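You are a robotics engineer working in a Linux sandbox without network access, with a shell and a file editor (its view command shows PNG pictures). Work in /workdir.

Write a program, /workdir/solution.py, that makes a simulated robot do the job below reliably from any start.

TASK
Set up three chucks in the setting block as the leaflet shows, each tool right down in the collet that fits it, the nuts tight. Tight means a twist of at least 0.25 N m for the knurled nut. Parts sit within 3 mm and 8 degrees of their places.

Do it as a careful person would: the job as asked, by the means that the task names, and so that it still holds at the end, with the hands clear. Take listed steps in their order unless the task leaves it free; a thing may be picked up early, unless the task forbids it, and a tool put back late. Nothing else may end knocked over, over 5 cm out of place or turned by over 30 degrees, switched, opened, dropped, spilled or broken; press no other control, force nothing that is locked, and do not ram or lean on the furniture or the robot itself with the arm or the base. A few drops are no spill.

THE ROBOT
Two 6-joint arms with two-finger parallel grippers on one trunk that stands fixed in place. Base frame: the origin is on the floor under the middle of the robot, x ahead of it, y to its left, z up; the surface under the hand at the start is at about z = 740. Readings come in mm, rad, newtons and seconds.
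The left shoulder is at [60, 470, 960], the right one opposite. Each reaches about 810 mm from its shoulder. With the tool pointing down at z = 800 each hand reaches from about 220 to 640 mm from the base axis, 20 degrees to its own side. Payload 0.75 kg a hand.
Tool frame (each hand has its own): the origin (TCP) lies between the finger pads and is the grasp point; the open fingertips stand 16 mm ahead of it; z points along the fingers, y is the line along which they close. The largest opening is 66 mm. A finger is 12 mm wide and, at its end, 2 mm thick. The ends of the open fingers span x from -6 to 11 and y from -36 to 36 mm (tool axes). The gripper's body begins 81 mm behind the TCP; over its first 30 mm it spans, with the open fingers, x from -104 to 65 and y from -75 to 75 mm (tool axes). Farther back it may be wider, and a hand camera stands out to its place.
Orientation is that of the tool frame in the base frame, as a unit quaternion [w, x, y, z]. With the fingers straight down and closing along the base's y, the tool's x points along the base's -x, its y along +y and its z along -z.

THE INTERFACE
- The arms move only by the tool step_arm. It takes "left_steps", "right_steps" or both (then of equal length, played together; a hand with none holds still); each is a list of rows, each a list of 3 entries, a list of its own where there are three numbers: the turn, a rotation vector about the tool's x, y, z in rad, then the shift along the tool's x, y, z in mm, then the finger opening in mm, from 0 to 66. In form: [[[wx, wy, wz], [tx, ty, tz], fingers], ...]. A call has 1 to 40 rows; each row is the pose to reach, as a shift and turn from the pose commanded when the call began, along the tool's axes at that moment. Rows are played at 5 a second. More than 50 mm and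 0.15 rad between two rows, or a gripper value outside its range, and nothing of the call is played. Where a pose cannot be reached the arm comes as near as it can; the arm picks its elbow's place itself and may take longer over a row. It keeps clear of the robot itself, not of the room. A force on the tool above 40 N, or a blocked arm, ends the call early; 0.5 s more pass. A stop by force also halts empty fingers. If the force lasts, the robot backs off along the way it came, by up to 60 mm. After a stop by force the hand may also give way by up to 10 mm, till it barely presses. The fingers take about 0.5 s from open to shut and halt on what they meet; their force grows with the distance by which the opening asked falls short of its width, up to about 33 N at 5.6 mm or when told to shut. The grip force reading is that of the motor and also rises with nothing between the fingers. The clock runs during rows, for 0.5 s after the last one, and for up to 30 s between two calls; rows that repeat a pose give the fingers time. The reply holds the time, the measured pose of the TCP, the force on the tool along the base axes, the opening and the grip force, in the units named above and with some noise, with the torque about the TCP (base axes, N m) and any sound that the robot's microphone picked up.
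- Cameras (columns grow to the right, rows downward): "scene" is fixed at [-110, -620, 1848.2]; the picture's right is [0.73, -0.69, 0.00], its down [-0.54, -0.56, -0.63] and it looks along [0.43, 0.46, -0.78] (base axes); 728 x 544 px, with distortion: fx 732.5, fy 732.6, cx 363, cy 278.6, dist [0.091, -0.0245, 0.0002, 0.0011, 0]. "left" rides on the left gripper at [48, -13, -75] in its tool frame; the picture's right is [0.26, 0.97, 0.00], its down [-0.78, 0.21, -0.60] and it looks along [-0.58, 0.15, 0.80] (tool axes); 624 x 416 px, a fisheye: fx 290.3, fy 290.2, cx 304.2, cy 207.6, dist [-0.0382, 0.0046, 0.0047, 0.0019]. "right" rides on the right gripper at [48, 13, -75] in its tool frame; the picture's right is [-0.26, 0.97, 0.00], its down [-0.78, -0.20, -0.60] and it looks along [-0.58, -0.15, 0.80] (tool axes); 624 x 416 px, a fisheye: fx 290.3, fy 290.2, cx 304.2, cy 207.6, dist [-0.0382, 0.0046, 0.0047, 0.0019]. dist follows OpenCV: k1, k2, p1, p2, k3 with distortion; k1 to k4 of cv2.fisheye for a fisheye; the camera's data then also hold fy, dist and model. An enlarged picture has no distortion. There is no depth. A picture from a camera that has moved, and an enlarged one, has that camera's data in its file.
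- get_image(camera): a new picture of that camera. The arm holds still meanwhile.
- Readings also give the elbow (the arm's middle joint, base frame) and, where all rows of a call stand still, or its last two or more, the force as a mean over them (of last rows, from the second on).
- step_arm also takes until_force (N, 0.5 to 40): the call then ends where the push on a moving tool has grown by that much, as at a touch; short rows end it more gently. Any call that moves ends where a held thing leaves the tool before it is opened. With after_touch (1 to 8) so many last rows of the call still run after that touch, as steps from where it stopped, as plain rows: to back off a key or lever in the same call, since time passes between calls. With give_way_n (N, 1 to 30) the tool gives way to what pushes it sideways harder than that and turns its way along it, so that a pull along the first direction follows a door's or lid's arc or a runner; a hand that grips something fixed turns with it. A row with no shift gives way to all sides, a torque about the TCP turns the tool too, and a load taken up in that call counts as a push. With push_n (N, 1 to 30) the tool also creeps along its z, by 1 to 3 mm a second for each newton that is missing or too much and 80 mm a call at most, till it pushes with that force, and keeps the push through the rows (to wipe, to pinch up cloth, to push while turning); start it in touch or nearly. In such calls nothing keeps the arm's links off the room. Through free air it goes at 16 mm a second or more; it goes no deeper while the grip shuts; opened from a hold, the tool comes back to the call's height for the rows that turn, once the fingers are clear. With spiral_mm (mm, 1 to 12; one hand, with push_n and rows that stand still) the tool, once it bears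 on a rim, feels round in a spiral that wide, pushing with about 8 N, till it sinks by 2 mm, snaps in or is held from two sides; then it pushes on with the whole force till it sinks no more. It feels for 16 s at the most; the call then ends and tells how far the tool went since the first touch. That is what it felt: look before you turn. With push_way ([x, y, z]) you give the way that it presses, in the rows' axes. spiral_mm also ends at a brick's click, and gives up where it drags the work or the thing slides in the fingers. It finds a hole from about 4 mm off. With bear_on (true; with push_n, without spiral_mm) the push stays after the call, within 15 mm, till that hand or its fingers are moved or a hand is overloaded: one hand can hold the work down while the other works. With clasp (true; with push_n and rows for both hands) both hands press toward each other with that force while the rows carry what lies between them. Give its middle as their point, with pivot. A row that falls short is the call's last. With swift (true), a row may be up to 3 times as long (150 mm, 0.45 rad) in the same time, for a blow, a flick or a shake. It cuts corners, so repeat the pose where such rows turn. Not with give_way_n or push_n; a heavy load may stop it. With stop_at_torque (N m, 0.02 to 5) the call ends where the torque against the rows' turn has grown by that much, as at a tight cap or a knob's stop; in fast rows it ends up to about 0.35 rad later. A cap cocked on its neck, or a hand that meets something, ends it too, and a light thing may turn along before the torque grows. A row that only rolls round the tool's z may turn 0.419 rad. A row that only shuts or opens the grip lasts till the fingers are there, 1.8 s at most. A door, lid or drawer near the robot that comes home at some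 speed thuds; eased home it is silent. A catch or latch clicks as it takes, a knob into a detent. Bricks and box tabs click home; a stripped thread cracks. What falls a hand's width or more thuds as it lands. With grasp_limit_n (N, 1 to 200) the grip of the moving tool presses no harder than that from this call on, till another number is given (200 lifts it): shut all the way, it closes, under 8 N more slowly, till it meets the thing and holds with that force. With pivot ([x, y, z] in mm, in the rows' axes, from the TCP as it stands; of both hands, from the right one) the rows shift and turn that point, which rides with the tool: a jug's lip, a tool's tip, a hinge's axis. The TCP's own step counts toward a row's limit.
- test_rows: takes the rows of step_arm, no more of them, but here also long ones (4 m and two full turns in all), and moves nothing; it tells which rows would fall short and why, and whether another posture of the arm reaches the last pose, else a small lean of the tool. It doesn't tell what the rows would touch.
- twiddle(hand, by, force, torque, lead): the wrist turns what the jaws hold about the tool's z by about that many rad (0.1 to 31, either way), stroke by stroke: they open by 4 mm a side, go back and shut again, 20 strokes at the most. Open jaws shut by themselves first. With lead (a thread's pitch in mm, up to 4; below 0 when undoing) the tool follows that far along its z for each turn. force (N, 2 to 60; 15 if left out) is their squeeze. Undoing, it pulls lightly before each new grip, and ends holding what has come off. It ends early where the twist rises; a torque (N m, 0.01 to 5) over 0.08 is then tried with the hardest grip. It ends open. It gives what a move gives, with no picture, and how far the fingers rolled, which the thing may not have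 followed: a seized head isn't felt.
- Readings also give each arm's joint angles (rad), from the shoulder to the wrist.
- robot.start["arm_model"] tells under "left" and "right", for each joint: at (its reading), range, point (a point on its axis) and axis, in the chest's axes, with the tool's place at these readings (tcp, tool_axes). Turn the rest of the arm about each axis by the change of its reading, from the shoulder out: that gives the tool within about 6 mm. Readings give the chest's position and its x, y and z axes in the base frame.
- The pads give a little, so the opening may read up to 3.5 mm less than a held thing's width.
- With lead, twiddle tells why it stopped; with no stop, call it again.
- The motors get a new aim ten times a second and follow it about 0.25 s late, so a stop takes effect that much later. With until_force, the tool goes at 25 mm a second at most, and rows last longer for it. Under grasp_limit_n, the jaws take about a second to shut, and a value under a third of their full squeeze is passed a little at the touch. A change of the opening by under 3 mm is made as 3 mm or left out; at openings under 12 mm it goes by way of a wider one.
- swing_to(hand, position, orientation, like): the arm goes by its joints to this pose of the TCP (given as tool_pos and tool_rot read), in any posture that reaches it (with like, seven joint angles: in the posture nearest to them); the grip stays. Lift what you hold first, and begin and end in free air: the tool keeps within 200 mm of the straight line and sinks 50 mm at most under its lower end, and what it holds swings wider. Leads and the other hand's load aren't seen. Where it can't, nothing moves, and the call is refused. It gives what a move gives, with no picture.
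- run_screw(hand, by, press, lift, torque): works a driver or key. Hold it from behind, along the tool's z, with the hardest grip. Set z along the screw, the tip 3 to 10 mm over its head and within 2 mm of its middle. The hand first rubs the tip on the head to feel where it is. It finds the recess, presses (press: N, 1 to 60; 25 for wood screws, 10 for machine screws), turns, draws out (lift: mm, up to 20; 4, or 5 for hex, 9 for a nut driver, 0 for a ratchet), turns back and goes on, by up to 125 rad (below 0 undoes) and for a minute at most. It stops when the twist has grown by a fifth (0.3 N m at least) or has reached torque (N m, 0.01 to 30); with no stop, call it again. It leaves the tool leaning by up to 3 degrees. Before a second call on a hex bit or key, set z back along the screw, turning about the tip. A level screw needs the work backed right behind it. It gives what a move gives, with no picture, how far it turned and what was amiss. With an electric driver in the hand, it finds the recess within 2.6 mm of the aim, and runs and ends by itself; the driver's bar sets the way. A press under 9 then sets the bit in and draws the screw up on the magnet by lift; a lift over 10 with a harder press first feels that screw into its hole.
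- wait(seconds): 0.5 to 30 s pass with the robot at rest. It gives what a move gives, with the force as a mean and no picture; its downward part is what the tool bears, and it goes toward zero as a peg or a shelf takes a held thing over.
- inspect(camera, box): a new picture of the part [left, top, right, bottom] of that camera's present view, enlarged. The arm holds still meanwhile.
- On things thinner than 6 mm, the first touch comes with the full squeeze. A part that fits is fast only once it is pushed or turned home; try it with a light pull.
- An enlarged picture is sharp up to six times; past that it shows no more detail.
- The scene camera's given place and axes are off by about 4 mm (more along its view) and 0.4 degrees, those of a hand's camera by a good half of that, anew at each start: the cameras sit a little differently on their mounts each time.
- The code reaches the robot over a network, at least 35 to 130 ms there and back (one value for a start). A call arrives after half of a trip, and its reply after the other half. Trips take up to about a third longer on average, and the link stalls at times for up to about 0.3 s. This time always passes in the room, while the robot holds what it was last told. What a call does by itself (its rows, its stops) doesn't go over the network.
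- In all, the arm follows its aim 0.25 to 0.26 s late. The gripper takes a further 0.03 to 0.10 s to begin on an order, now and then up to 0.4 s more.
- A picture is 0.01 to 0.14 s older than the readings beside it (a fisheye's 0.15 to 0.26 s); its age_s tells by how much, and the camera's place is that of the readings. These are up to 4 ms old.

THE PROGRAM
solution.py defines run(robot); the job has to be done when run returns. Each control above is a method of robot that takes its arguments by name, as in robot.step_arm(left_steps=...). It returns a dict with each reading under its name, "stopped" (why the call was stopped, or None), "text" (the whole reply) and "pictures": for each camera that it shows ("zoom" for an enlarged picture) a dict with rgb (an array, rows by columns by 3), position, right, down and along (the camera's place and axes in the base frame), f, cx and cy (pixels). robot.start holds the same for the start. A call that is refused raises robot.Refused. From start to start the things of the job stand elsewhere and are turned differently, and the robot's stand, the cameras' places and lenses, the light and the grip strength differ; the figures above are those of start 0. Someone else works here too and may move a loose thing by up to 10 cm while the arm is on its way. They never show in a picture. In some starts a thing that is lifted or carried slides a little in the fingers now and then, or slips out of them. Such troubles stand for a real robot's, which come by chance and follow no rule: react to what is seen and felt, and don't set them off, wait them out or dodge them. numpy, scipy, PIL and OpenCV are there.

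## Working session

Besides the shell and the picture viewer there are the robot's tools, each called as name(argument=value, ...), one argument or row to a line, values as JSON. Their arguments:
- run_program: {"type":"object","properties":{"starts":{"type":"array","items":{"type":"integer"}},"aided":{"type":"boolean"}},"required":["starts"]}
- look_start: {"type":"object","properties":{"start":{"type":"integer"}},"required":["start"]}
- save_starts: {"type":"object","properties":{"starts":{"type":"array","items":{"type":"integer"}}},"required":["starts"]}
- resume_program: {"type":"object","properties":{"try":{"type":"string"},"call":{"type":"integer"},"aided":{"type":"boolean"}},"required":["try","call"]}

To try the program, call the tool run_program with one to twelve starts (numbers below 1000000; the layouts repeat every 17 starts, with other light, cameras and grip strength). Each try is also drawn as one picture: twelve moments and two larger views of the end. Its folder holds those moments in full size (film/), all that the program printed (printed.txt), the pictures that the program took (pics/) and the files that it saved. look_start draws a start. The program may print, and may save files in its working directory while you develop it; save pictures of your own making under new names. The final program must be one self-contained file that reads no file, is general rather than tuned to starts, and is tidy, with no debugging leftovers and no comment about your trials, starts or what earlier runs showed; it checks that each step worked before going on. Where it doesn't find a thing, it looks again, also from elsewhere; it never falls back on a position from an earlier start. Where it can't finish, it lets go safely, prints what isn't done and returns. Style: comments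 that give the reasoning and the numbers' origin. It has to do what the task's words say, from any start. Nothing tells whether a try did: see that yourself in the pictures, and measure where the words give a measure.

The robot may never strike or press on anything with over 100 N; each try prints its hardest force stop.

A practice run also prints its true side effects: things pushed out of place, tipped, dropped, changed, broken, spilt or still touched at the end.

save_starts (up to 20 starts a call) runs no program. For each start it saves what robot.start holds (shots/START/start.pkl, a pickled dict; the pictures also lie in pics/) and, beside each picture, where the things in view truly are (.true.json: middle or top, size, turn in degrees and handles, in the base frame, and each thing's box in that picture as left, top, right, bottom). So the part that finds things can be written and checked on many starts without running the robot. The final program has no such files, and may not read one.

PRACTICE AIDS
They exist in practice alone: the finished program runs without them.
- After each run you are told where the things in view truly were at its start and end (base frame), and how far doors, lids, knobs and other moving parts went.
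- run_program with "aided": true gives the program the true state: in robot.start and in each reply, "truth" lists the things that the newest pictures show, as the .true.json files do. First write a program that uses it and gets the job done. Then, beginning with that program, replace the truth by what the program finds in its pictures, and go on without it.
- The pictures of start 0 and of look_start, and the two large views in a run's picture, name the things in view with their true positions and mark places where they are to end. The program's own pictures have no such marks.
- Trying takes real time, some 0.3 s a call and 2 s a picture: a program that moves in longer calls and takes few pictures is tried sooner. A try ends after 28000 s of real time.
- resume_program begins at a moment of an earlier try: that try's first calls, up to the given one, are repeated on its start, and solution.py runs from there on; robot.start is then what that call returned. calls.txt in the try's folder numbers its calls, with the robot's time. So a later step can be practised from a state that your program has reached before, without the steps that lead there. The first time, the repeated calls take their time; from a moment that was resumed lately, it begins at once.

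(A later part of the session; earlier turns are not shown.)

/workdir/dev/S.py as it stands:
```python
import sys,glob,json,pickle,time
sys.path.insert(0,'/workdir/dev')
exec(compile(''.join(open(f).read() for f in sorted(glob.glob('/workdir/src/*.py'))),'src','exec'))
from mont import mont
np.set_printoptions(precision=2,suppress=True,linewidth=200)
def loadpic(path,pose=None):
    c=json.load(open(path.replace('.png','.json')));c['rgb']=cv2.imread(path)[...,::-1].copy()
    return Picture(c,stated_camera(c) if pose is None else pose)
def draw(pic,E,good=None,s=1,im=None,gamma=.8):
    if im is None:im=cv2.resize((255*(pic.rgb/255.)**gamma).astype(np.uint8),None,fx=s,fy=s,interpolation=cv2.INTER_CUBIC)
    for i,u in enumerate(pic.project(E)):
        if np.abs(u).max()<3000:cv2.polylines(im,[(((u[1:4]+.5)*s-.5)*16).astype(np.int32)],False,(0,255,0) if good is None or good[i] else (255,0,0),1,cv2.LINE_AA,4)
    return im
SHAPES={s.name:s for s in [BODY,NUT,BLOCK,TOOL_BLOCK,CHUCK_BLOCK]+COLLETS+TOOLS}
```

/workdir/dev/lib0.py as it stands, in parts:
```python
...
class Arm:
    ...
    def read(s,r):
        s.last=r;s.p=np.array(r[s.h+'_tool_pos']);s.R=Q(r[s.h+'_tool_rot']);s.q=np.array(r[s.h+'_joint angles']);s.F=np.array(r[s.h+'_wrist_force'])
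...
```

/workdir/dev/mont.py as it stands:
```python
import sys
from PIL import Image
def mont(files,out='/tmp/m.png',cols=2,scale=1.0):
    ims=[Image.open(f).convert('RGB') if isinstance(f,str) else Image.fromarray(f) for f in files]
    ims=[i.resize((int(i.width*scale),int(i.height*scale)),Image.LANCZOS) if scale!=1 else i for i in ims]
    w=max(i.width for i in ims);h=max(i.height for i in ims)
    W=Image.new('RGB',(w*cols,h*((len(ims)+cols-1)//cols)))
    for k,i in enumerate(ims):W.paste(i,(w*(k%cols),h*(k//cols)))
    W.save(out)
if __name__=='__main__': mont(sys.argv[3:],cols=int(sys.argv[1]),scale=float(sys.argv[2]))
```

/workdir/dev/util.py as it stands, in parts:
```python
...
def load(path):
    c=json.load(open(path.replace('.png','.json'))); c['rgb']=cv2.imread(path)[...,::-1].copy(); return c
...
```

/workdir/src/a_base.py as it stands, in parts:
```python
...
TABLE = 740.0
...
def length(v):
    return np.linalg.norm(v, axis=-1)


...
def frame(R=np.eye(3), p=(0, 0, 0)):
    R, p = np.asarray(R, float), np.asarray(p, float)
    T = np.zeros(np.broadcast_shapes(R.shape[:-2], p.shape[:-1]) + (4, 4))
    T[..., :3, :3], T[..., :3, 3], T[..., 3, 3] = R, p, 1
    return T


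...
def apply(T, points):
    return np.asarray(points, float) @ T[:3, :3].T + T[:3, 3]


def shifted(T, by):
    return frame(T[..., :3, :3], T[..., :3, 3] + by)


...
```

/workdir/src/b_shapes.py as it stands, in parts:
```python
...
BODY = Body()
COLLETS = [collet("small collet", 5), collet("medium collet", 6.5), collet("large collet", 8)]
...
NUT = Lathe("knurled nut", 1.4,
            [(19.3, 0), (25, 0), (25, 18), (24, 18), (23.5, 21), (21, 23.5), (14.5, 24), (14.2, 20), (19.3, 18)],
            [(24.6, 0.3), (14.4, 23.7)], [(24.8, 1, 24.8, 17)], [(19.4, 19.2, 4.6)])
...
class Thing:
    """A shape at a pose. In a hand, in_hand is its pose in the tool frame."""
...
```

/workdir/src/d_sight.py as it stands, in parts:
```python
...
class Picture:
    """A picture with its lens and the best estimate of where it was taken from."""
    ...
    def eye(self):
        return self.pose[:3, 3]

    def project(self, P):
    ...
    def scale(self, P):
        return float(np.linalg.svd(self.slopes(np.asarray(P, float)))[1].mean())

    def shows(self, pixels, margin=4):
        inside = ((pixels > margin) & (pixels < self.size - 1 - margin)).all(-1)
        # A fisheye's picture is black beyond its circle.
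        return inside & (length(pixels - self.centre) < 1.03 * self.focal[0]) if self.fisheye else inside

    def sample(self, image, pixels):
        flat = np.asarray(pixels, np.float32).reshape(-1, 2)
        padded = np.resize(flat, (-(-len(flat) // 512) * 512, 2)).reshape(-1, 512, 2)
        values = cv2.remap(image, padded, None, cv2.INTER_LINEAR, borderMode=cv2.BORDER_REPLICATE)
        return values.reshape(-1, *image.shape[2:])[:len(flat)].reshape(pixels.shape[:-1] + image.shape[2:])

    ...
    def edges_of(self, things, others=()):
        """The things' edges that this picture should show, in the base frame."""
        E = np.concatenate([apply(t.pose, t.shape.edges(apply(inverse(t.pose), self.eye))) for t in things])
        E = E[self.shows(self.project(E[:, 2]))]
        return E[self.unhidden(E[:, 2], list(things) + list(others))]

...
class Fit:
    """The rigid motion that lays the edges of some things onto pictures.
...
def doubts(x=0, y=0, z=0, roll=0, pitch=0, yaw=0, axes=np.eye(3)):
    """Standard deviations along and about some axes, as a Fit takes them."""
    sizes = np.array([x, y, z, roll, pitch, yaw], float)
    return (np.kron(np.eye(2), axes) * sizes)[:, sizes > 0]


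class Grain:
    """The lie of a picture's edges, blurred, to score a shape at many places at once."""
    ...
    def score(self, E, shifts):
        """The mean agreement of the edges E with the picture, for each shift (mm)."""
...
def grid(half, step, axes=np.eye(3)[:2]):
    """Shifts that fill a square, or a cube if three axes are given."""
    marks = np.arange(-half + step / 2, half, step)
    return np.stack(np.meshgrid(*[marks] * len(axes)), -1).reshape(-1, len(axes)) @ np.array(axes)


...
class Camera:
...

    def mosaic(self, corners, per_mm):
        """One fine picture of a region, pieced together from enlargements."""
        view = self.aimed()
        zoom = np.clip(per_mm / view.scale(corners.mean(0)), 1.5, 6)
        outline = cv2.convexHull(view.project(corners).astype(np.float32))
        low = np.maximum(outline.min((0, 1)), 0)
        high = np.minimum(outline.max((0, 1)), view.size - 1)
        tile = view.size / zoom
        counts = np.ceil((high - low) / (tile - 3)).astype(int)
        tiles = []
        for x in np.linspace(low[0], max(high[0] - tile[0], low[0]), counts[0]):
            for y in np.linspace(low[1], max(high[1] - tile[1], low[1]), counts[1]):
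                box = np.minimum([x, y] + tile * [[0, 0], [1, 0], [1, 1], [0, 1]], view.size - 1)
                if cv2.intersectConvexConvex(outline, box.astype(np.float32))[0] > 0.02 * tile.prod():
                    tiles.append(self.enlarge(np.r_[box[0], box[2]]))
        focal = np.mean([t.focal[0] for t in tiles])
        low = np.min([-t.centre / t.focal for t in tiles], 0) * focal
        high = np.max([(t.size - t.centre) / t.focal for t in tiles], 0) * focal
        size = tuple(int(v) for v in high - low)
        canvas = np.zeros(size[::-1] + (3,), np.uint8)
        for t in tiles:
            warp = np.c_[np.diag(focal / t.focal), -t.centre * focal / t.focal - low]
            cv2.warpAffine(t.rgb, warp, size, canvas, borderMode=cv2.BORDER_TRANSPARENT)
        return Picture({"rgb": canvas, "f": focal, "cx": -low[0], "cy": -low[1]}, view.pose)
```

run_program(
  starts=[17,18,19,20,21,22,23,24,25,26,27,28],
  aided=true,
)

```text
start 17: the program ran to its end; ended at 4 s after 12 calls; force stops 0; side effects: none; picture: runs/013_start17/film.png
truly, at the start (base frame, mm): chuck body middle [366.0, -28.0, 773.0], turned 127.0 degrees; small collet middle [253.0, 115.0, 760.0], turned -25.0 degrees; edge finder middle [498.0, -332.0, 790.0], turned -99.0 degrees; chuck body middle [484.0, 56.0, 773.0], turned 146.0 degrees; medium collet middle [329.0, 114.0, 760.0], turned -135.0 degrees; reamer middle [444.0, -323.0, 794.0], turned -99.0 degrees; chuck body middle [404.0, -114.0, 773.0], turned 67.0 degrees; large collet middle [261.0, 13.0, 760.0], turned 49.0 degrees; test bar middle [552.0, -341.0, 788.0], turned -99.0 degrees; knurled nut middle [333.0, -126.0, 752.0], turned -95.0 degrees; knurled nut middle [336.0, -236.0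, 752.0], turned 63.0 degrees; knurled nut middle [274.0, -337.0, 752.0], turned -81.0 degrees; tool block middle [498.0, -332.0, 757.0], turned -99.0 degrees; locking pin middle [350.0, 266.0, 764.0], turned -90.0 degrees; chuck block middle [479.0, 100.0, 755.0], turned -83.0 degrees; pin rest middle [350.0, 255.0, 752.0], turned -90.0 degrees
truly, at the end (base frame, mm): chuck body middle [366.0, -28.0, 773.0], turned 127.0 degrees; small collet middle [253.0, 115.0, 760.0], turned -25.0 degrees; edge finder middle [498.0, -332.0, 790.0], turned -99.0 degrees; chuck body middle [484.0, 56.0, 773.0], turned 146.0 degrees; medium collet middle [329.0, 114.0, 760.0], turned -135.0 degrees; reamer middle [444.0, -323.0, 794.0], turned -99.0 degrees; chuck body middle [404.0, -114.0, 773.0], turned 67.0 degrees; large collet middle [261.0, 13.0, 760.0], turned 49.0 degrees; test bar middle [552.0, -341.0, 788.0], turned -99.0 degrees; knurled nut middle [333.0, -126.0, 752.0], turned -95.0 degrees; knurled nut middle [336.0, -236.0, 752.0], turned 63.0 degrees; knurled nut middle [274.0, -337.0, 752.0], turned -81.0 degrees; locking pin middle [350.0, 266.0, 764.0], turned -90.0 degrees; letter t type middle [317.0, 381.0, 767.0], turned -90.0 degrees; pin rest middle [350.0, 255.0, 752.0], turned -90.0 degrees; letter x type middle [317.0, 427.0, 767.0], turned -90.0 degrees

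start 18: the program ran to its end; ended at 4 s after 9 calls; force stops 0; side effects: none; picture: runs/013_start18/film.png
truly, at the start (base frame, mm): chuck body middle [481.0, -145.0, 773.0], turned -8.0 degrees; small collet middle [439.0, 70.0, 760.0], turned -79.0 degrees; edge finder middle [507.0, -313.0, 790.0], turned -115.0 degrees; chuck body middle [539.0, 196.0, 773.0], turned -88.0 degrees; medium collet middle [368.0, 52.0, 760.0], turned 75.0 degrees; reamer middle [457.0, -290.0, 794.0], turned -115.0 degrees; chuck body middle [620.0, 207.0, 773.0], turned -138.0 degrees; large collet middle [482.0, -81.0, 760.0], turned 17.0 degrees; test bar middle [556.0, -337.0, 788.0], turned -115.0 degrees; knurled nut middle [411.0, -117.0, 752.0], turned 4.0 degrees; knurled nut middle [369.0, -232.0, 752.0], turned 63.0 degrees; knurled nut middle [373.0, -339.0, 752.0], turned -54.0 degrees; locking pin middle [450.0, 266.0, 764.0], turned -90.0 degrees; pin rest middle [450.0, 255.0, 752.0], turned -90.0 degrees; chuck block middle [575.0, 82.0, 755.0], turned -90.0 degrees; letter t type middle [417.0, 381.0, 767.0], turned -90.0 degrees
truly, at the end (base frame, mm): chuck body middle [481.0, -145.0, 773.0], turned -8.0 degrees; small collet middle [439.0, 70.0, 760.0], turned -79.0 degrees; edge finder middle [507.0, -313.0, 790.0], turned -115.0 degrees; chuck body middle [539.0, 196.0, 773.0], turned -88.0 degrees; medium collet middle [368.0, 52.0, 760.0], turned 75.0 degrees; reamer middle [457.0, -290.0, 794.0], turned -115.0 degrees; chuck body middle [620.0, 207.0, 773.0], turned -138.0 degrees; large collet middle [482.0, -81.0, 760.0], turned 17.0 degrees; test bar middle [556.0, -337.0, 788.0], turned -115.0 degrees; knurled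 nut middle [411.0, -117.0, 752.0], turned 4.0 degrees; knurled nut middle [369.0, -232.0, 752.0], turned 63.0 degrees; knurled nut middle [373.0, -339.0, 752.0], turned -54.0 degrees; locking pin middle [450.0, 266.0, 764.0], turned -90.0 degrees; letter t type middle [417.0, 381.0, 767.0], turned -90.0 degrees

start 19: the program ran to its end; ended at 4 s after 7 calls; force stops 0; side effects: none; picture: runs/013_start19/film.png
truly, at the start (base frame, mm): chuck body middle [602.0, 44.0, 773.0], turned 144.0 degrees; small collet middle [458.0, 105.0, 760.0], turned 34.0 degrees; edge finder middle [543.0, -200.0, 790.0], turned -70.0 degrees; chuck body middle [597.0, 272.0, 773.0], turned -84.0 degrees; medium collet middle [330.0, 215.0, 760.0], turned 8.0 degrees; reamer middle [492.0, -220.0, 794.0], turned -70.0 degrees; chuck body middle [481.0, 266.0, 773.0], turned 107.0 degrees; large collet middle [436.0, 5.0, 760.0], turned -156.0 degrees; test bar middle [595.0, -181.0, 788.0], turned -70.0 degrees; knurled nut middle [325.0, 24.0, 752.0], turned -61.0 degrees; knurled nut middle [385.0, -61.0, 752.0], turned -94.0 degrees; knurled nut middle [373.0, -149.0, 752.0], turned 47.0 degrees; locking pin middle [400.0, 366.0, 764.0], turned -90.0 degrees; pin rest middle [400.0, 355.0, 752.0], turned -90.0 degrees; chuck block middle [525.0, 182.0, 755.0], turned -90.0 degrees; tool block middle [543.0, -200.0, 757.0], turned -70.0 degrees
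truly, at the end (base frame, mm): chuck body middle [602.0, 44.0, 773.0], turned 144.0 degrees; small collet middle [458.0, 105.0, 760.0], turned 34.0 degrees; edge finder middle [543.0, -200.0, 790.0], turned -70.0 degrees; chuck body middle [597.0, 272.0, 773.0], turned -84.0 degrees; medium collet middle [330.0, 215.0, 760.0], turned 8.0 degrees; reamer middle [492.0, -220.0, 794.0], turned -70.0 degrees; chuck body middle [481.0, 266.0, 773.0], turned 107.0 degrees; large collet middle [436.0, 5.0, 760.0], turned -156.0 degrees; test bar middle [595.0, -181.0, 788.0], turned -70.0 degrees; knurled nut middle [325.0, 24.0, 752.0], turned -61.0 degrees; knurled nut middle [385.0, -61.0, 752.0], turned -94.0 degrees; knurled nut middle [373.0, -149.0, 752.0], turned 47.0 degrees; locking pin middle [400.0, 366.0, 764.0], turned -90.0 degrees; pin rest middle [400.0, 355.0, 752.0], turned -90.0 degrees

start 20: the program ran to its end; ended at 4 s after 7 calls; force stops 0; side effects: none; picture: runs/013_start20/film.png
truly, at the start (base frame, mm): chuck body middle [405.0, -23.0, 773.0], turned 90.0 degrees; small collet middle [393.0, 135.0, 760.0], turned -159.0 degrees; edge finder middle [504.0, -170.0, 790.0], turned -59.0 degrees; chuck body middle [423.0, 43.0, 773.0], turned -157.0 degrees; medium collet middle [322.0, 160.0, 760.0], turned 94.0 degrees; reamer middle [457.0, -198.0, 794.0], turned -59.0 degrees; chuck body middle [624.0, -51.0, 773.0], turned 43.0 degrees; large collet middle [343.0, 211.0, 760.0], turned 8.0 degrees; test bar middle [551.0, -141.0, 788.0], turned -59.0 degrees; knurled nut middle [304.0, -18.0, 752.0], turned -81.0 degrees; knurled nut middle [363.0, -92.0, 752.0], turned -1.0 degrees; knurled nut middle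 [337.0, -186.0, 752.0], turned -28.0 degrees; chuck block middle [525.0, 232.0, 755.0], turned -90.0 degrees; tool block middle [504.0, -170.0, 757.0], turned -59.0 degrees; locator screw middle [458.0, -325.0, 767.0], turned -90.0 degrees; locking pin middle [400.0, 416.0, 764.0], turned -90.0 degrees
truly, at the end (base frame, mm): chuck body middle [405.0, -23.0, 773.0], turned 90.0 degrees; small collet middle [393.0, 135.0, 760.0], turned -159.0 degrees; edge finder middle [504.0, -170.0, 790.0], turned -59.0 degrees; chuck body middle [423.0, 43.0, 773.0], turned -157.0 degrees; medium collet middle [322.0, 160.0, 760.0], turned 94.0 degrees; reamer middle [457.0, -198.0, 794.0], turned -59.0 degrees; chuck body middle [624.0, -51.0, 773.0], turned 43.0 degrees; large collet middle [343.0, 211.0, 760.0], turned 8.0 degrees; test bar middle [551.0, -141.0, 788.0], turned -59.0 degrees; knurled nut middle [304.0, -18.0, 752.0], turned -81.0 degrees; knurled nut middle [363.0, -92.0, 752.0], turned -1.0 degrees; knurled nut middle [337.0, -186.0, 752.0], turned -28.0 degrees; bush plate middle [350.0, -395.0, 759.0], turned -90.0 degrees; locking pin middle [400.0, 416.0, 764.0], turned -90.0 degrees

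start 21: the program ran to its end; ended at 4 s after 7 calls; force stops 0; side effects: none; picture: runs/013_start21/film.png
truly, at the start (base frame, mm): chuck body middle [499.0, 304.0, 773.0], turned -114.0 degrees; small collet middle [339.0, 172.0, 760.0], turned -15.0 degrees; edge finder middle [453.0, -229.0, 790.0], turned -60.0 degrees; chuck body middle [386.0, 87.0, 773.0], turned 53.0 degrees; medium collet middle [425.0, 249.0, 760.0], turned -2.0 degrees; reamer middle [405.0, -256.0, 794.0], turned -60.0 degrees; chuck body middle [388.0, -18.0, 773.0], turned 83.0 degrees; large collet middle [282.0, 78.0, 760.0], turned 83.0 degrees; test bar middle [501.0, -201.0, 788.0], turned -60.0 degrees; knurled nut middle [278.0, -15.0, 752.0], turned -94.0 degrees; knurled nut middle [375.0, -112.0, 752.0], turned -66.0 degrees; knurled nut middle [302.0, -230.0, 752.0], turned -94.0 degrees; tool block middle [453.0, -229.0, 757.0], turned -60.0 degrees; locking pin middle [350.0, 366.0, 764.0], turned -90.0 degrees; pin rest middle [350.0, 355.0, 752.0], turned -90.0 degrees; chuck block middle [475.0, 182.0, 755.0], turned -90.0 degrees
truly, at the end (base frame, mm): chuck body middle [499.0, 304.0, 773.0], turned -114.0 degrees; small collet middle [339.0, 172.0, 760.0], turned -15.0 degrees; edge finder middle [453.0, -229.0, 790.0], turned -60.0 degrees; chuck body middle [386.0, 87.0, 773.0], turned 53.0 degrees; medium collet middle [425.0, 249.0, 760.0], turned -2.0 degrees; reamer middle [405.0, -256.0, 794.0], turned -60.0 degrees; chuck body middle [388.0, -18.0, 773.0], turned 83.0 degrees; large collet middle [282.0, 78.0, 760.0], turned 83.0 degrees; test bar middle [501.0, -201.0, 788.0], turned -60.0 degrees; knurled nut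 middle [278.0, -15.0, 752.0], turned -94.0 degrees; knurled nut middle [375.0, -112.0, 752.0], turned -66.0 degrees; knurled nut middle [302.0, -230.0, 752.0], turned -94.0 degrees; locking pin middle [350.0, 366.0, 764.0], turned -90.0 degrees; pin rest middle [350.0, 355.0, 752.0], turned -90.0 degrees; letter t type middle [317.0, 481.0, 767.0], turned -90.0 degrees; bush plate middle [300.0, -445.0, 759.0], turned -90.0 degrees

start 22: the program ran to its end; ended at 4 s after 9 calls; force stops 0; side effects: none; picture: runs/013_start22/film.png
truly, at the start (base frame, mm): chuck body middle [277.0, 97.0, 773.0], turned -63.0 degrees; small collet middle [276.0, -66.0, 760.0], turned 134.0 degrees; edge finder middle [494.0, -422.0, 790.0], turned -102.0 degrees; chuck body middle [395.0, -194.0, 773.0], turned 124.0 degrees; medium collet middle [408.0, 84.0, 760.0], turned 156.0 degrees; reamer middle [440.0, -410.0, 794.0], turned -102.0 degrees; chuck body middle [533.0, 28.0, 773.0], turned -44.0 degrees; large collet middle [379.0, -119.0, 760.0], turned 117.0 degrees; test bar middle [548.0, -433.0, 788.0], turned -102.0 degrees; knurled nut middle [283.0, -148.0, 752.0], turned -172.0 degrees; knurled nut middle [337.0, -282.0, 752.0], turned -146.0 degrees; knurled nut middle [293.0, -418.0, 752.0], turned -111.0 degrees; locking pin middle [350.0, 166.0, 764.0], turned -90.0 degrees; pin rest middle [350.0, 155.0, 752.0], turned -90.0 degrees; chuck block middle [481.0, -25.0, 755.0], turned -81.0 degrees; letter t type middle [317.0, 281.0, 767.0], turned -90.0 degrees
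truly, at the end (base frame, mm): chuck body middle [277.0, 97.0, 773.0], turned -63.0 degrees; small collet middle [276.0, -66.0, 760.0], turned 134.0 degrees; edge finder middle [494.0, -422.0, 790.0], turned -102.0 degrees; chuck body middle [395.0, -194.0, 773.0], turned 124.0 degrees; medium collet middle [408.0, 84.0, 760.0], turned 156.0 degrees; reamer middle [440.0, -410.0, 794.0], turned -102.0 degrees; chuck body middle [533.0, 28.0, 773.0], turned -44.0 degrees; large collet middle [379.0, -119.0, 760.0], turned 117.0 degrees; test bar middle [548.0, -433.0, 788.0], turned -102.0 degrees; knurled nut middle [283.0, -148.0, 752.0], turned -172.0 degrees; knurled nut middle [337.0, -282.0, 752.0], turned -146.0 degrees; knurled nut middle [293.0, -418.0, 752.0], turned -111.0 degrees; letter t type middle [317.0, 281.0, 767.0], turned -90.0 degrees; letter x type middle [317.0, 327.0, 767.0], turned -90.0 degrees; letter h type middle [363.0, 281.0, 767.0], turned -90.0 degrees; locking pin middle [350.0, 166.0, 764.0], turned -90.0 degrees

start 23: the program ran to its end; ended at 4 s after 7 calls; force stops 0; side effects: none; picture: runs/013_start23/film.png
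truly, at the start (base frame, mm): chuck body middle [392.0, 222.0, 773.0], turned -91.0 degrees; small collet middle [315.0, -17.0, 760.0], turned -91.0 degrees; edge finder middle [532.0, -220.0, 790.0], turned -92.0 degrees; chuck body middle [620.0, -104.0, 773.0], turned -65.0 degrees; medium collet middle [329.0, 128.0, 760.0], turned 47.0 degrees; reamer middle [477.0, -218.0, 794.0], turned -92.0 degrees; chuck body middle [631.0, 70.0, 760.0], turned 26.0 degrees; large collet middle [486.0, 62.0, 760.0], turned -178.0 degrees; test bar middle [587.0, -222.0, 788.0], turned -92.0 degrees; knurled nut middle [383.0, -84.0, 752.0], turned 25.0 degrees; knurled nut middle [360.0, -210.0, 752.0], turned 176.0 degrees; knurled nut middle [360.0, -304.0, 752.0], turned -7.0 degrees; tool block middle [532.0, -220.0, 757.0], turned -92.0 degrees; locking pin middle [400.0, 316.0, 764.0], turned -90.0 degrees; pin rest middle [400.0, 305.0, 752.0], turned -90.0 degrees; chuck block middle [549.0, 166.0, 755.0], turned -91.0 degrees
truly, at the end (base frame, mm): chuck body middle [392.0, 222.0, 773.0], turned -91.0 degrees; small collet middle [315.0, -17.0, 760.0], turned -91.0 degrees; edge finder middle [532.0, -220.0, 790.0], turned -92.0 degrees; chuck body middle [620.0, -104.0, 773.0], turned -65.0 degrees; medium collet middle [329.0, 128.0, 760.0], turned 47.0 degrees; reamer middle [477.0, -218.0, 794.0], turned -92.0 degrees; chuck body middle [631.0, 70.0, 760.0], turned 26.0 degrees; large collet middle [486.0, 62.0, 760.0], turned -178.0 degrees; test bar middle [587.0, -222.0, 788.0], turned -92.0 degrees; knurled nut middle [383.0, -84.0, 752.0], turned 25.0 degrees; knurled nut middle [360.0, -210.0, 752.0], turned 176.0 degrees; knurled nut middle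 [360.0, -304.0, 752.0], turned -7.0 degrees; locking pin middle [400.0, 316.0, 764.0], turned -90.0 degrees; pin rest middle [400.0, 305.0, 752.0], turned -90.0 degrees; letter t type middle [367.0, 431.0, 767.0], turned -90.0 degrees

start 24: the program ran to its end; ended at 4 s after 7 calls; force stops 0; side effects: none; picture: runs/013_start24/film.png
truly, at the start (base frame, mm): chuck body middle [448.0, -21.0, 773.0], turned 3.0 degrees; small collet middle [326.0, 134.0, 760.0], turned -164.0 degrees; edge finder middle [535.0, -253.0, 790.0], turned -113.0 degrees; chuck body middle [482.0, 218.0, 773.0], turned 121.0 degrees; medium collet middle [316.0, 206.0, 760.0], turned 160.0 degrees; reamer middle [484.0, -231.0, 794.0], turned -113.0 degrees; chuck body middle [629.0, 179.0, 773.0], turned -19.0 degrees; large collet middle [365.0, -8.0, 760.0], turned -128.0 degrees; test bar middle [585.0, -275.0, 788.0], turned -113.0 degrees; knurled nut middle [374.0, -109.0, 752.0], turned 2.0 degrees; knurled nut middle [322.0, -179.0, 752.0], turned -179.0 degrees; knurled nut middle [398.0, -233.0, 752.0], turned -72.0 degrees; locking pin middle [400.0, 316.0, 764.0], turned -90.0 degrees; pin rest middle [400.0, 305.0, 752.0], turned -90.0 degrees; tool block middle [535.0, -253.0, 757.0], turned -113.0 degrees; chuck block middle [525.0, 132.0, 755.0], turned -90.0 degrees
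truly, at the end (base frame, mm): chuck body middle [448.0, -21.0, 773.0], turned 3.0 degrees; small collet middle [326.0, 134.0, 760.0], turned -164.0 degrees; edge finder middle [535.0, -253.0, 790.0], turned -113.0 degrees; chuck body middle [482.0, 218.0, 773.0], turned 121.0 degrees; medium collet middle [316.0, 206.0, 760.0], turned 160.0 degrees; reamer middle [484.0, -231.0, 794.0], turned -113.0 degrees; chuck body middle [629.0, 179.0, 773.0], turned -19.0 degrees; large collet middle [365.0, -8.0, 760.0], turned -128.0 degrees; test bar middle [585.0, -275.0, 788.0], turned -113.0 degrees; knurled nut middle [374.0, -109.0, 752.0], turned 2.0 degrees; knurled nut middle [322.0, -179.0, 752.0], turned -179.0 degrees; knurled nut middle [398.0, -233.0, 752.0], turned -72.0 degrees; locking pin middle [400.0, 316.0, 764.0], turned -90.0 degrees; pin rest middle [400.0, 305.0, 752.0], turned -90.0 degrees; letter t type middle [367.0, 431.0, 767.0], turned -90.0 degrees

start 25: the program ran to its end; ended at 4 s after 9 calls; force stops 0; side effects: none; picture: runs/013_start25/film.png
truly, at the start (base frame, mm): chuck body middle [464.0, -141.0, 773.0], turned 165.0 degrees; small collet middle [342.0, 56.0, 760.0], turned 155.0 degrees; edge finder middle [541.0, -230.0, 790.0], turned -72.0 degrees; chuck body middle [625.0, -55.0, 773.0], turned -88.0 degrees; medium collet middle [308.0, 236.0, 760.0], turned -130.0 degrees; reamer middle [489.0, -247.0, 794.0], turned -72.0 degrees; chuck body middle [337.0, 140.0, 773.0], turned -126.0 degrees; large collet middle [372.0, -82.0, 760.0], turned -18.0 degrees; test bar middle [593.0, -213.0, 788.0], turned -72.0 degrees; knurled nut middle [432.0, 7.0, 752.0], turned -151.0 degrees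; knurled nut middle [356.0, -161.0, 752.0], turned 147.0 degrees; knurled nut middle [383.0, -300.0, 752.0], turned 146.0 degrees; locking pin middle [400.0, 316.0, 764.0], turned -90.0 degrees; chuck block middle [525.0, 132.0, 755.0], turned -90.0 degrees; pin rest middle [400.0, 305.0, 752.0], turned -90.0 degrees; letter h type middle [413.0, 431.0, 767.0], turned -90.0 degrees
truly, at the end (base frame, mm): chuck body middle [464.0, -141.0, 773.0], turned 165.0 degrees; small collet middle [342.0, 56.0, 760.0], turned 155.0 degrees; edge finder middle [541.0, -230.0, 790.0], turned -72.0 degrees; chuck body middle [625.0, -55.0, 773.0], turned -88.0 degrees; medium collet middle [308.0, 236.0, 760.0], turned -130.0 degrees; reamer middle [489.0, -247.0, 794.0], turned -72.0 degrees; chuck body middle [337.0, 140.0, 773.0], turned -126.0 degrees; large collet middle [372.0, -82.0, 760.0], turned -18.0 degrees; test bar middle [593.0, -213.0, 788.0], turned -72.0 degrees; knurled nut middle [432.0, 7.0, 752.0], turned -151.0 degrees; knurled nut middle [356.0, -161.0, 752.0], turned 147.0 degrees; knurled nut middle [383.0, -300.0, 752.0], turned 146.0 degrees; locking pin middle [400.0, 316.0, 764.0], turned -90.0 degrees; pin rest middle [400.0, 305.0, 752.0], turned -90.0 degrees; letter t type middle [367.0, 431.0, 767.0], turned -90.0 degrees

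start 26: the program ran to its end; ended at 4 s after 9 calls; force stops 0; side effects: none; picture: runs/013_start26/film.png
truly, at the start (base frame, mm): chuck body middle [619.0, -102.0, 773.0], turned -42.0 degrees; small collet middle [315.0, -22.0, 760.0], turned 74.0 degrees; edge finder middle [559.0, -365.0, 790.0], turned -67.0 degrees; chuck body middle [416.0, -204.0, 773.0], turned -122.0 degrees; medium collet middle [347.0, 64.0, 760.0], turned -51.0 degrees; reamer middle [508.0, -386.0, 794.0], turned -67.0 degrees; chuck body middle [451.0, 103.0, 773.0], turned 172.0 degrees; large collet middle [414.0, -114.0, 760.0], turned -110.0 degrees; test bar middle [610.0, -343.0, 788.0], turned -67.0 degrees; knurled nut middle [337.0, -142.0, 752.0], turned 132.0 degrees; knurled nut middle [399.0, -348.0, 752.0], turned 108.0 degrees; knurled nut middle [324.0, -398.0, 752.0], turned -87.0 degrees; locking pin middle [400.0, 216.0, 764.0], turned -90.0 degrees; chuck block middle [503.0, 55.0, 755.0], turned -96.0 degrees; pin rest middle [400.0, 205.0, 752.0], turned -90.0 degrees; letter t type middle [367.0, 331.0, 767.0], turned -90.0 degrees
truly, at the end (base frame, mm): chuck body middle [619.0, -102.0, 773.0], turned -42.0 degrees; small collet middle [315.0, -22.0, 760.0], turned 74.0 degrees; edge finder middle [559.0, -365.0, 790.0], turned -67.0 degrees; chuck body middle [416.0, -204.0, 773.0], turned -122.0 degrees; medium collet middle [347.0, 64.0, 760.0], turned -51.0 degrees; reamer middle [508.0, -386.0, 794.0], turned -67.0 degrees; chuck body middle [451.0, 103.0, 773.0], turned 172.0 degrees; large collet middle [414.0, -114.0, 760.0], turned -110.0 degrees; test bar middle [610.0, -343.0, 788.0], turned -67.0 degrees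; knurled nut middle [337.0, -142.0, 752.0], turned 132.0 degrees; knurled nut middle [399.0, -348.0, 752.0], turned 108.0 degrees; knurled nut middle [324.0, -398.0, 752.0], turned -87.0 degrees; letter t type middle [367.0, 331.0, 767.0], turned -90.0 degrees; locking pin middle [400.0, 216.0, 764.0], turned -90.0 degrees; letter x type middle [367.0, 377.0, 767.0], turned -90.0 degrees; pin rest middle [400.0, 205.0, 752.0], turned -90.0 degrees

start 27: the program ran to its end; ended at 4 s after 7 calls; force stops 0; side effects: none; picture: runs/013_start27/film.png
truly, at the start (base frame, mm): chuck body middle [307.0, -179.0, 773.0], turned 116.0 degrees; small collet middle [325.0, -111.0, 760.0], turned 130.0 degrees; edge finder middle [532.0, -352.0, 790.0], turned -80.0 degrees; chuck body middle [446.0, -31.0, 773.0], turned 175.0 degrees; medium collet middle [427.0, 100.0, 760.0], turned -159.0 degrees; reamer middle [478.0, -361.0, 794.0], turned -80.0 degrees; chuck body middle [588.0, 140.0, 773.0], turned 113.0 degrees; large collet middle [441.0, -85.0, 760.0], turned -172.0 degrees; test bar middle [586.0, -343.0, 788.0], turned -80.0 degrees; knurled nut middle [436.0, -155.0, 752.0], turned -116.0 degrees; knurled nut middle [441.0, -255.0, 752.0], turned -25.0 degrees; knurled nut middle [341.0, -283.0, 752.0], turned -91.0 degrees; locking pin middle [400.0, 216.0, 764.0], turned -90.0 degrees; pin rest middle [400.0, 205.0, 752.0], turned -90.0 degrees; chuck block middle [525.0, 32.0, 755.0], turned -90.0 degrees; letter t type middle [367.0, 331.0, 767.0], turned -90.0 degrees
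truly, at the end (base frame, mm): chuck body middle [307.0, -179.0, 773.0], turned 116.0 degrees; small collet middle [325.0, -111.0, 760.0], turned 130.0 degrees; edge finder middle [532.0, -352.0, 790.0], turned -80.0 degrees; chuck body middle [446.0, -31.0, 773.0], turned 175.0 degrees; medium collet middle [427.0, 100.0, 760.0], turned -159.0 degrees; reamer middle [478.0, -361.0, 794.0], turned -80.0 degrees; chuck body middle [588.0, 140.0, 773.0], turned 113.0 degrees; large collet middle [441.0, -85.0, 760.0], turned -172.0 degrees; test bar middle [586.0, -343.0, 788.0], turned -80.0 degrees; knurled nut middle [436.0, -155.0, 752.0], turned -116.0 degrees; knurled nut middle [441.0, -255.0, 752.0], turned -25.0 degrees; knurled nut middle [341.0, -283.0, 752.0], turned -91.0 degrees; letter t type middle [367.0, 331.0, 767.0], turned -90.0 degrees; letter x type middle [367.0, 377.0, 767.0], turned -90.0 degrees; locking pin middle [400.0, 216.0, 764.0], turned -90.0 degrees; pin rest middle [400.0, 205.0, 752.0], turned -90.0 degrees

start 28: the program ran to its end; ended at 4 s after 7 calls; force stops 0; side effects: none; picture: runs/013_start28/film.png
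truly, at the start (base frame, mm): chuck body middle [479.0, -258.0, 773.0], turned 53.0 degrees; small collet middle [295.0, -70.0, 760.0], turned -122.0 degrees; edge finder middle [540.0, -354.0, 790.0], turned -104.0 degrees; chuck body middle [555.0, -29.0, 773.0], turned 114.0 degrees; medium collet middle [324.0, 9.0, 760.0], turned 91.0 degrees; reamer middle [487.0, -342.0, 794.0], turned -104.0 degrees; chuck body middle [504.0, 116.0, 773.0], turned -99.0 degrees; large collet middle [362.0, -63.0, 760.0], turned 158.0 degrees; test bar middle [594.0, -367.0, 788.0], turned -104.0 degrees; knurled nut middle [468.0, -134.0, 752.0], turned -114.0 degrees; knurled nut middle [321.0, -180.0, 752.0], turned 67.0 degrees; knurled nut middle [394.0, -259.0, 752.0], turned -78.0 degrees; locking pin middle [400.0, 216.0, 764.0], turned -90.0 degrees; pin rest middle [400.0, 205.0, 752.0], turned -90.0 degrees; tool block middle [540.0, -354.0, 757.0], turned -104.0 degrees; chuck block middle [525.0, 32.0, 755.0], turned -90.0 degrees
truly, at the end (base frame, mm): chuck body middle [479.0, -258.0, 773.0], turned 53.0 degrees; small collet middle [295.0, -70.0, 760.0], turned -122.0 degrees; edge finder middle [540.0, -354.0, 790.0], turned -104.0 degrees; chuck body middle [555.0, -29.0, 773.0], turned 114.0 degrees; medium collet middle [324.0, 9.0, 760.0], turned 91.0 degrees; reamer middle [487.0, -342.0, 794.0], turned -104.0 degrees; chuck body middle [504.0, 116.0, 773.0], turned -99.0 degrees; large collet middle [362.0, -63.0, 760.0], turned 158.0 degrees; test bar middle [594.0, -367.0, 788.0], turned -104.0 degrees; knurled nut middle [468.0, -134.0, 752.0], turned -114.0 degrees; knurled nut middle [321.0, -180.0, 752.0], turned 67.0 degrees; knurled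 nut middle [394.0, -259.0, 752.0], turned -78.0 degrees; letter t type middle [367.0, 331.0, 767.0], turned -90.0 degrees; locking pin middle [400.0, 216.0, 764.0], turned -90.0 degrees; letter x type middle [367.0, 377.0, 767.0], turned -90.0 degrees; pin rest middle [400.0, 205.0, 752.0], turned -90.0 degrees
```

```bash
cd /workdir; python3 - <<'E'
import pickle,glob
for f in sorted(glob.glob('runs/013_*/mosaic.pkl')):
    d=pickle.load(open(f,'rb'));print(f[9:16],[round(t-1798095609) for t in d['t']],end='; ')
from PIL import Image
import sys;sys.path.insert(0,'dev')
from mont import mont
import numpy as np
o=[]
for f in sorted(glob.glob('runs/013_*/mosaic.png')):
    i=Image.open(f);i.thumbnail((500,440));o.append(np.array(i))
mont(o,cols=4)
E
```

```text
start17 [23, 35]; start18 [46, 55]; start19 [46, 54]; start20 [66, 73]; start21 [24, 31]; start22 [47, 57]; start23 [67, 73]; start24 [23, 30]; start25 [46, 55]; start26 [66, 73]; start27 [23, 30]; start28 [66, 71]; 
```

View /tmp/m.png

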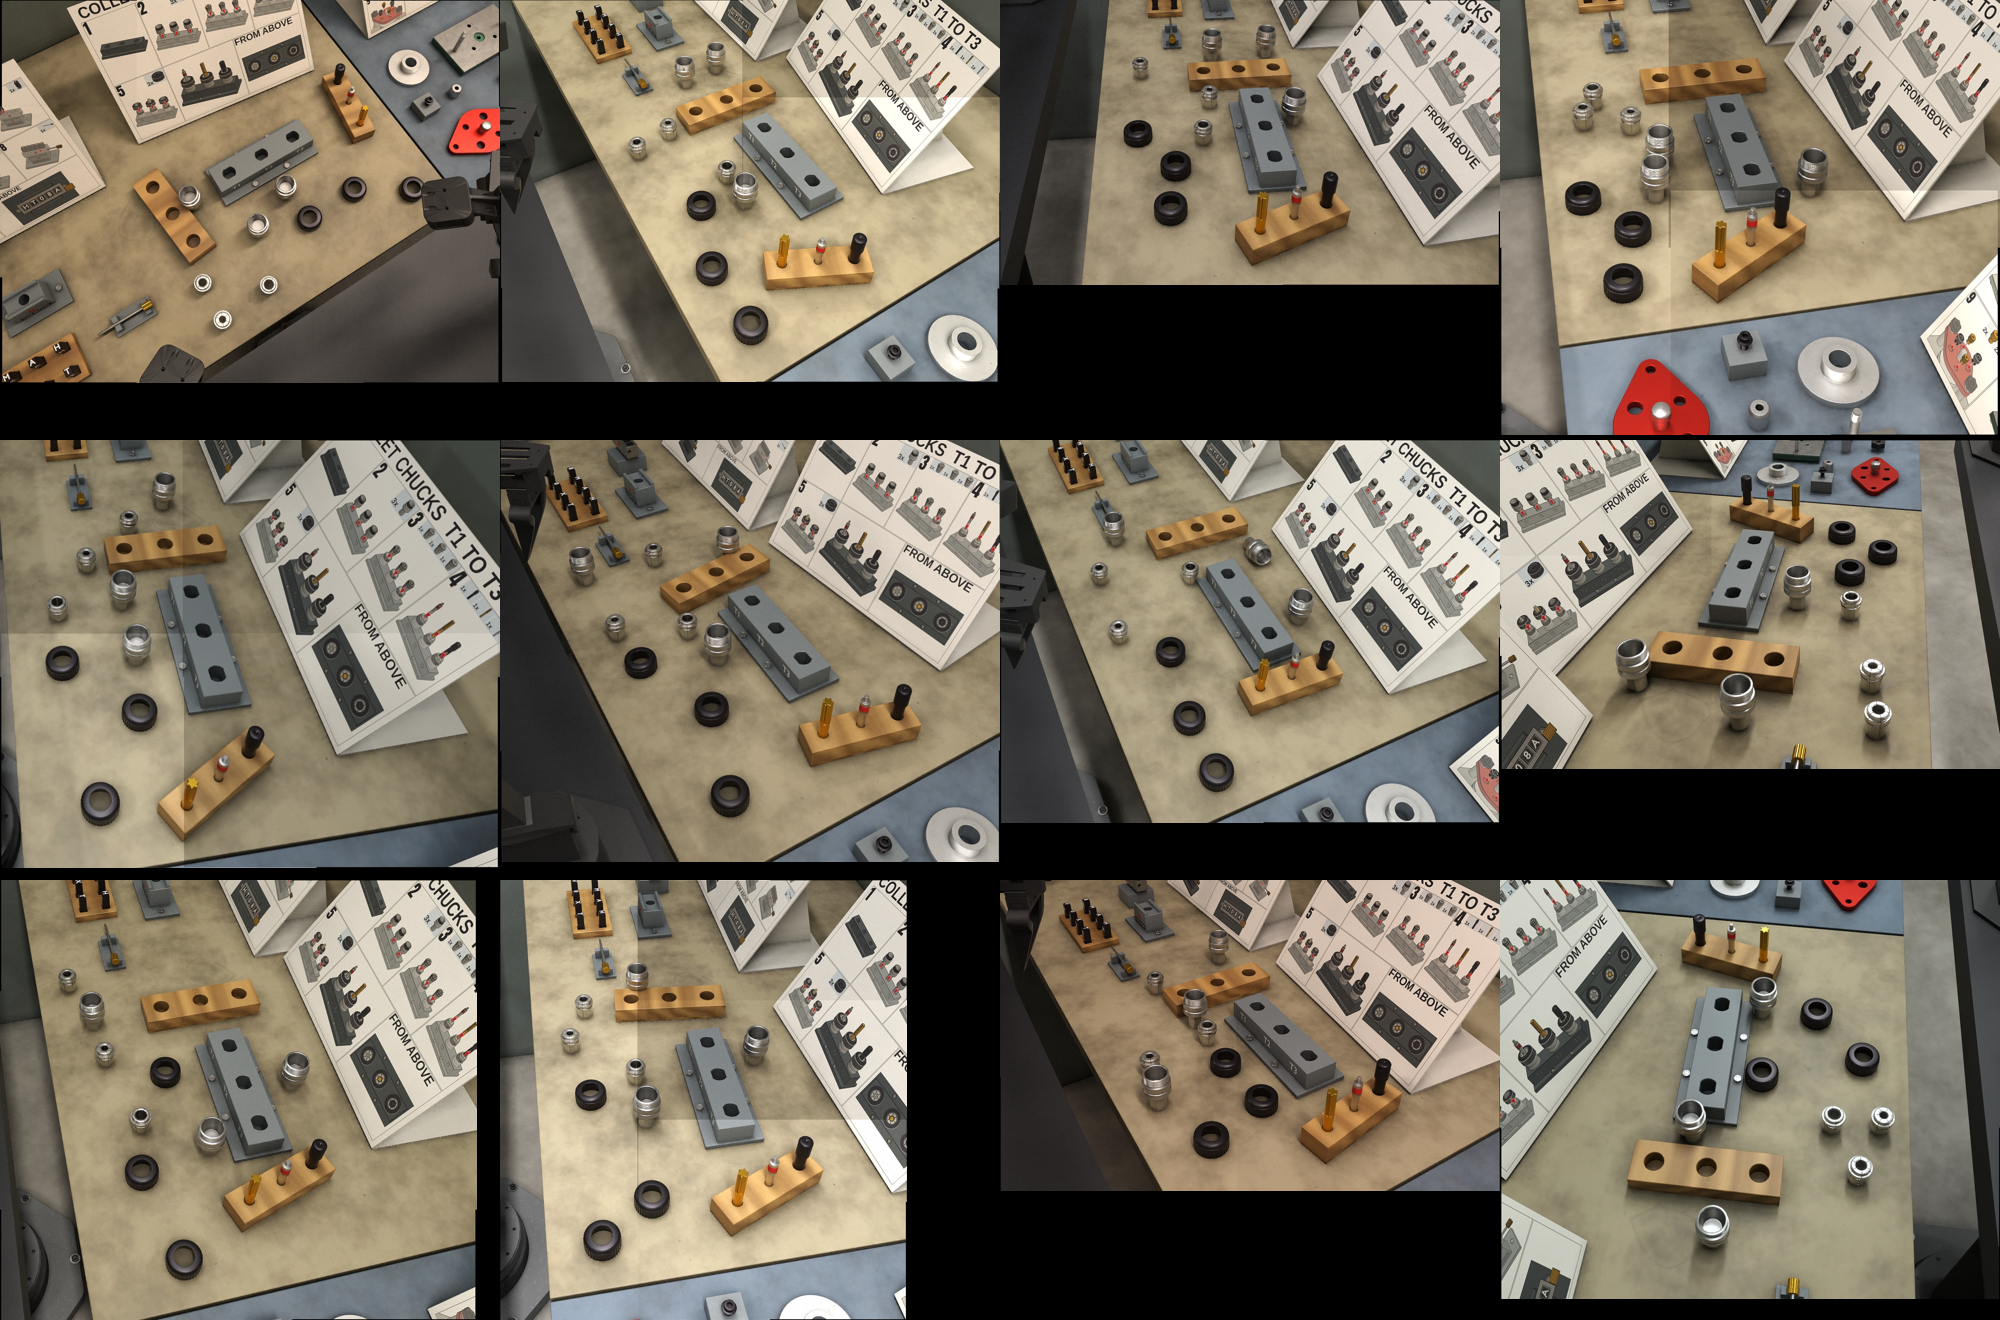

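```bash
cd /workdir; python3 - <<'E'
s=open('src/d_sight.py').read()
a=s.index('    def mosaic(');b=s.index('        focal = np.mean([t.focal')
s=s[:b]+'''        return stitched(tiles, view)


def stitched(tiles, whole):
    """Paste enlargements together, each brought to the whole picture's exposure."""
    focal = np.mean([t.focal[0] for t in tiles])
    low = np.min([-t.centre / t.focal for t in tiles], 0) * focal
    high = np.max([(t.size - t.centre) / t.focal for t in tiles], 0) * focal
    size = tuple(int(v) for v in high - low)
    canvas = np.zeros(size[::-1] + (3,), np.uint8)
    for t in tiles:
        pixels = (grid(0.5, 0.02, np.eye(2)) + 0.5) * t.size
        sights = apply(t.pose, np.c_[(pixels - t.centre) / t.focal, np.ones(len(pixels))])
        gain = np.median(whole.sample(whole.soft, whole.project(sights)) / t.sample(t.soft, pixels), 0) ** 2
        warp = np.c_[np.diag(focal / t.focal), -t.centre * focal / t.focal - low]
        evened = np.clip(t.rgb[1:-1, 1:-1] * gain, 0, 255).astype(np.uint8)
        warp[:, 2] += warp[:, :2].sum(1)
        cv2.warpAffine(evened, warp, size, canvas, borderMode=cv2.BORDER_TRANSPARENT)
    return Picture({"rgb": canvas, "f": focal, "cx": -low[0], "cy": -low[1]}, whole.pose)


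'''
open('src/d_sight.py','w').write(s)
E
cat > dev/mos.py <<'E'
from S import *
def getmos(d):
    fs=sorted(glob.glob(d+'/pics/*zoom.png'));w=loadpic(d+'/pics/000_scene.png')
    return stitched([loadpic(f) for f in fs],w)
def truths(s):
    T={}
    for f in glob.glob('/workdir/shots/%d/pics/*.true.json'%(s%17)):
        for t in json.load(open(f))['things']:T[(t['name'],tuple(t['centre']))]=t
    return list(T.values())
E
cat > /tmp/t.py <<'E'
import sys;sys.path.insert(0,'dev')
from mos import *
def scan(grain,group,R,low,high,cell=40,step=2.):
    p=grain.picture;out=[];sh=grid(cell/2,step)
    for x in np.arange(low[0]+cell/2,high[0],cell):
        for y in np.arange(low[1]+cell/2,high[1],cell):
            T=frame(R,(x,y,TABLE))
            if not p.shows(p.project(T[:3,3])):continue
            E=p.edges_of([Thing(s,T@P) for s,P in group])
            if len(E)<12:continue
            sc=grain.score(E,sh);out.append((sc.max(),shifted(T,sh[sc.argmax()])))
    return sorted(out,key=lambda o:-o[0])
for s in range(17,29):
    p=getmos('runs/013_start%d'%s);T=truths(s);t0=time.time();g=Grain(p,1.0*p.scale((450,0,760)))
    print(s,'scale %.1f'%p.scale((450,0,760)))
    for shape,name in((BODY,'body'),(COLLETS[1],'collet'),(NUT,'nut')):
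        o=scan(g,[(shape,np.eye(4))],np.eye(3),(220,-470),(680,370));r=[];seen=[]
        for sc,P in o[:14]:
            if any(length(P[:3,3]-q)<10 for q in seen):continue
            seen.append(P[:3,3]);F=Fit([p],[Thing(shape,P)],doubts(4,4),[2,1,1])
            t=min(T,key=lambda t:np.hypot(*(np.array(t['centre'][:2])-P[:2,3])));d=np.hypot(*(np.array(t['centre'][:2])-P[:2,3]))
            r.append('%s%d/%d'%('*' if d<20 and name in t['name'] else '',sc*100,F.share*100))
        print('   ',name,' '.join(r[:7]))
print(time.time()-t0)
E
python3 /tmp/t.py
```

```text
17 scale 1.6
    body *58/77 55/44 *52/79 *52/78 51/39 50/49 50/40
    collet *74/72 *67/83 *64/70 46/47 46/52 43/46 41/59
    nut *73/97 *65/58 *60/86 41/61 40/64 37/39 35/33
18 scale 1.5
    body *44/80 *43/88 *41/74 37/42 35/36 33/43 19/30
    collet *40/78 *38/65 *36/63 35/49 34/37 33/47 30/42
    nut *64/93 *60/82 *57/97 40/53 39/44 32/31 29/39
19 scale 1.5
    body *46/78 *41/72 *40/71 30/37 29/33 28/35 16/27
    collet *37/76 *36/67 *36/68 31/34 29/42 28/45 28/50
    nut *66/85 *65/91 *64/83 41/55 40/60 39/57 28/25
20 scale 1.5
    body *45/77 *41/78 *39/67 30/37 28/28 27/30 25/24
    collet *33/78 *33/64 *32/53 32/43 31/39 30/43 29/50
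    nut *66/89 *65/87 *64/85 42/45 40/51 40/50 28/40
21 scale 1.5
    body 50/45 *46/81 *41/81 *40/82 39/32 36/32 21/35
    collet *41/73 *40/59 38/29 38/42 *37/67 35/45 34/31
    nut *67/95 *63/97 *59/97 40/54 37/44 31/46 28/18
22 scale 1.5
    body *43/78 *42/73 39/71 29/39 27/26 27/35 24/29
    collet *37/76 *35/63 *34/61 31/40 31/43 27/37 26/46
    nut *56/95 *56/80 *54/74 41/47 41/53 40/53 32/29
23 scale 1.5
    body *42/84 *39/72 37/43 34/44 32/37 29/29 23/35
    collet *40/79 *37/59 *37/54 35/24 34/45 34/40 33/39
    nut *62/85 *62/84 *58/93 43/54 38/50 37/54 *31/31
24 scale 1.7
    body *50/81 *49/79 *48/76 40/45 35/42 34/35 28/30
    collet *45/80 *45/75 *43/75 39/42 38/50 38/45 34/45
    nut *72/100 *70/100 *70/100 50/37 41/45 38/43 35/31
25 scale 1.5
    body 46/50 *46/86 *45/74 *44/83 37/42 30/40 *25/39
    collet 41/55 *40/46 *40/85 37/30 36/51 35/51 *34/55
    nut *63/85 *60/81 *58/93 38/54 36/48 34/42 27/41
26 scale 1.5
    body *46/77 *40/80 *39/75 33/33 33/45 29/41 18/35
    collet *41/73 *38/54 *35/63 34/50 31/38 30/24 29/42
    nut *64/93 *62/93 *61/87 40/54 39/43 32/44 *31/31
27 scale 1.5
    body *43/81 *43/80 *39/75 26/34 25/35 24/34 20/37
    collet *37/70 *36/87 *32/67 29/41 28/45 26/40 25/42
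    nut *62/87 *55/89 *54/79 41/60 38/61 37/53 26/31
28 scale 1.6
    body *55/73 *52/84 46/37 *46/81 46/43 45/38 23/27
    collet *53/67 *51/65 *50/58 45/48 43/45 43/43 40/41
    nut *75/97 *75/100 *71/97 38/31 36/33 35/44 34/47
1.3181281089782715
```

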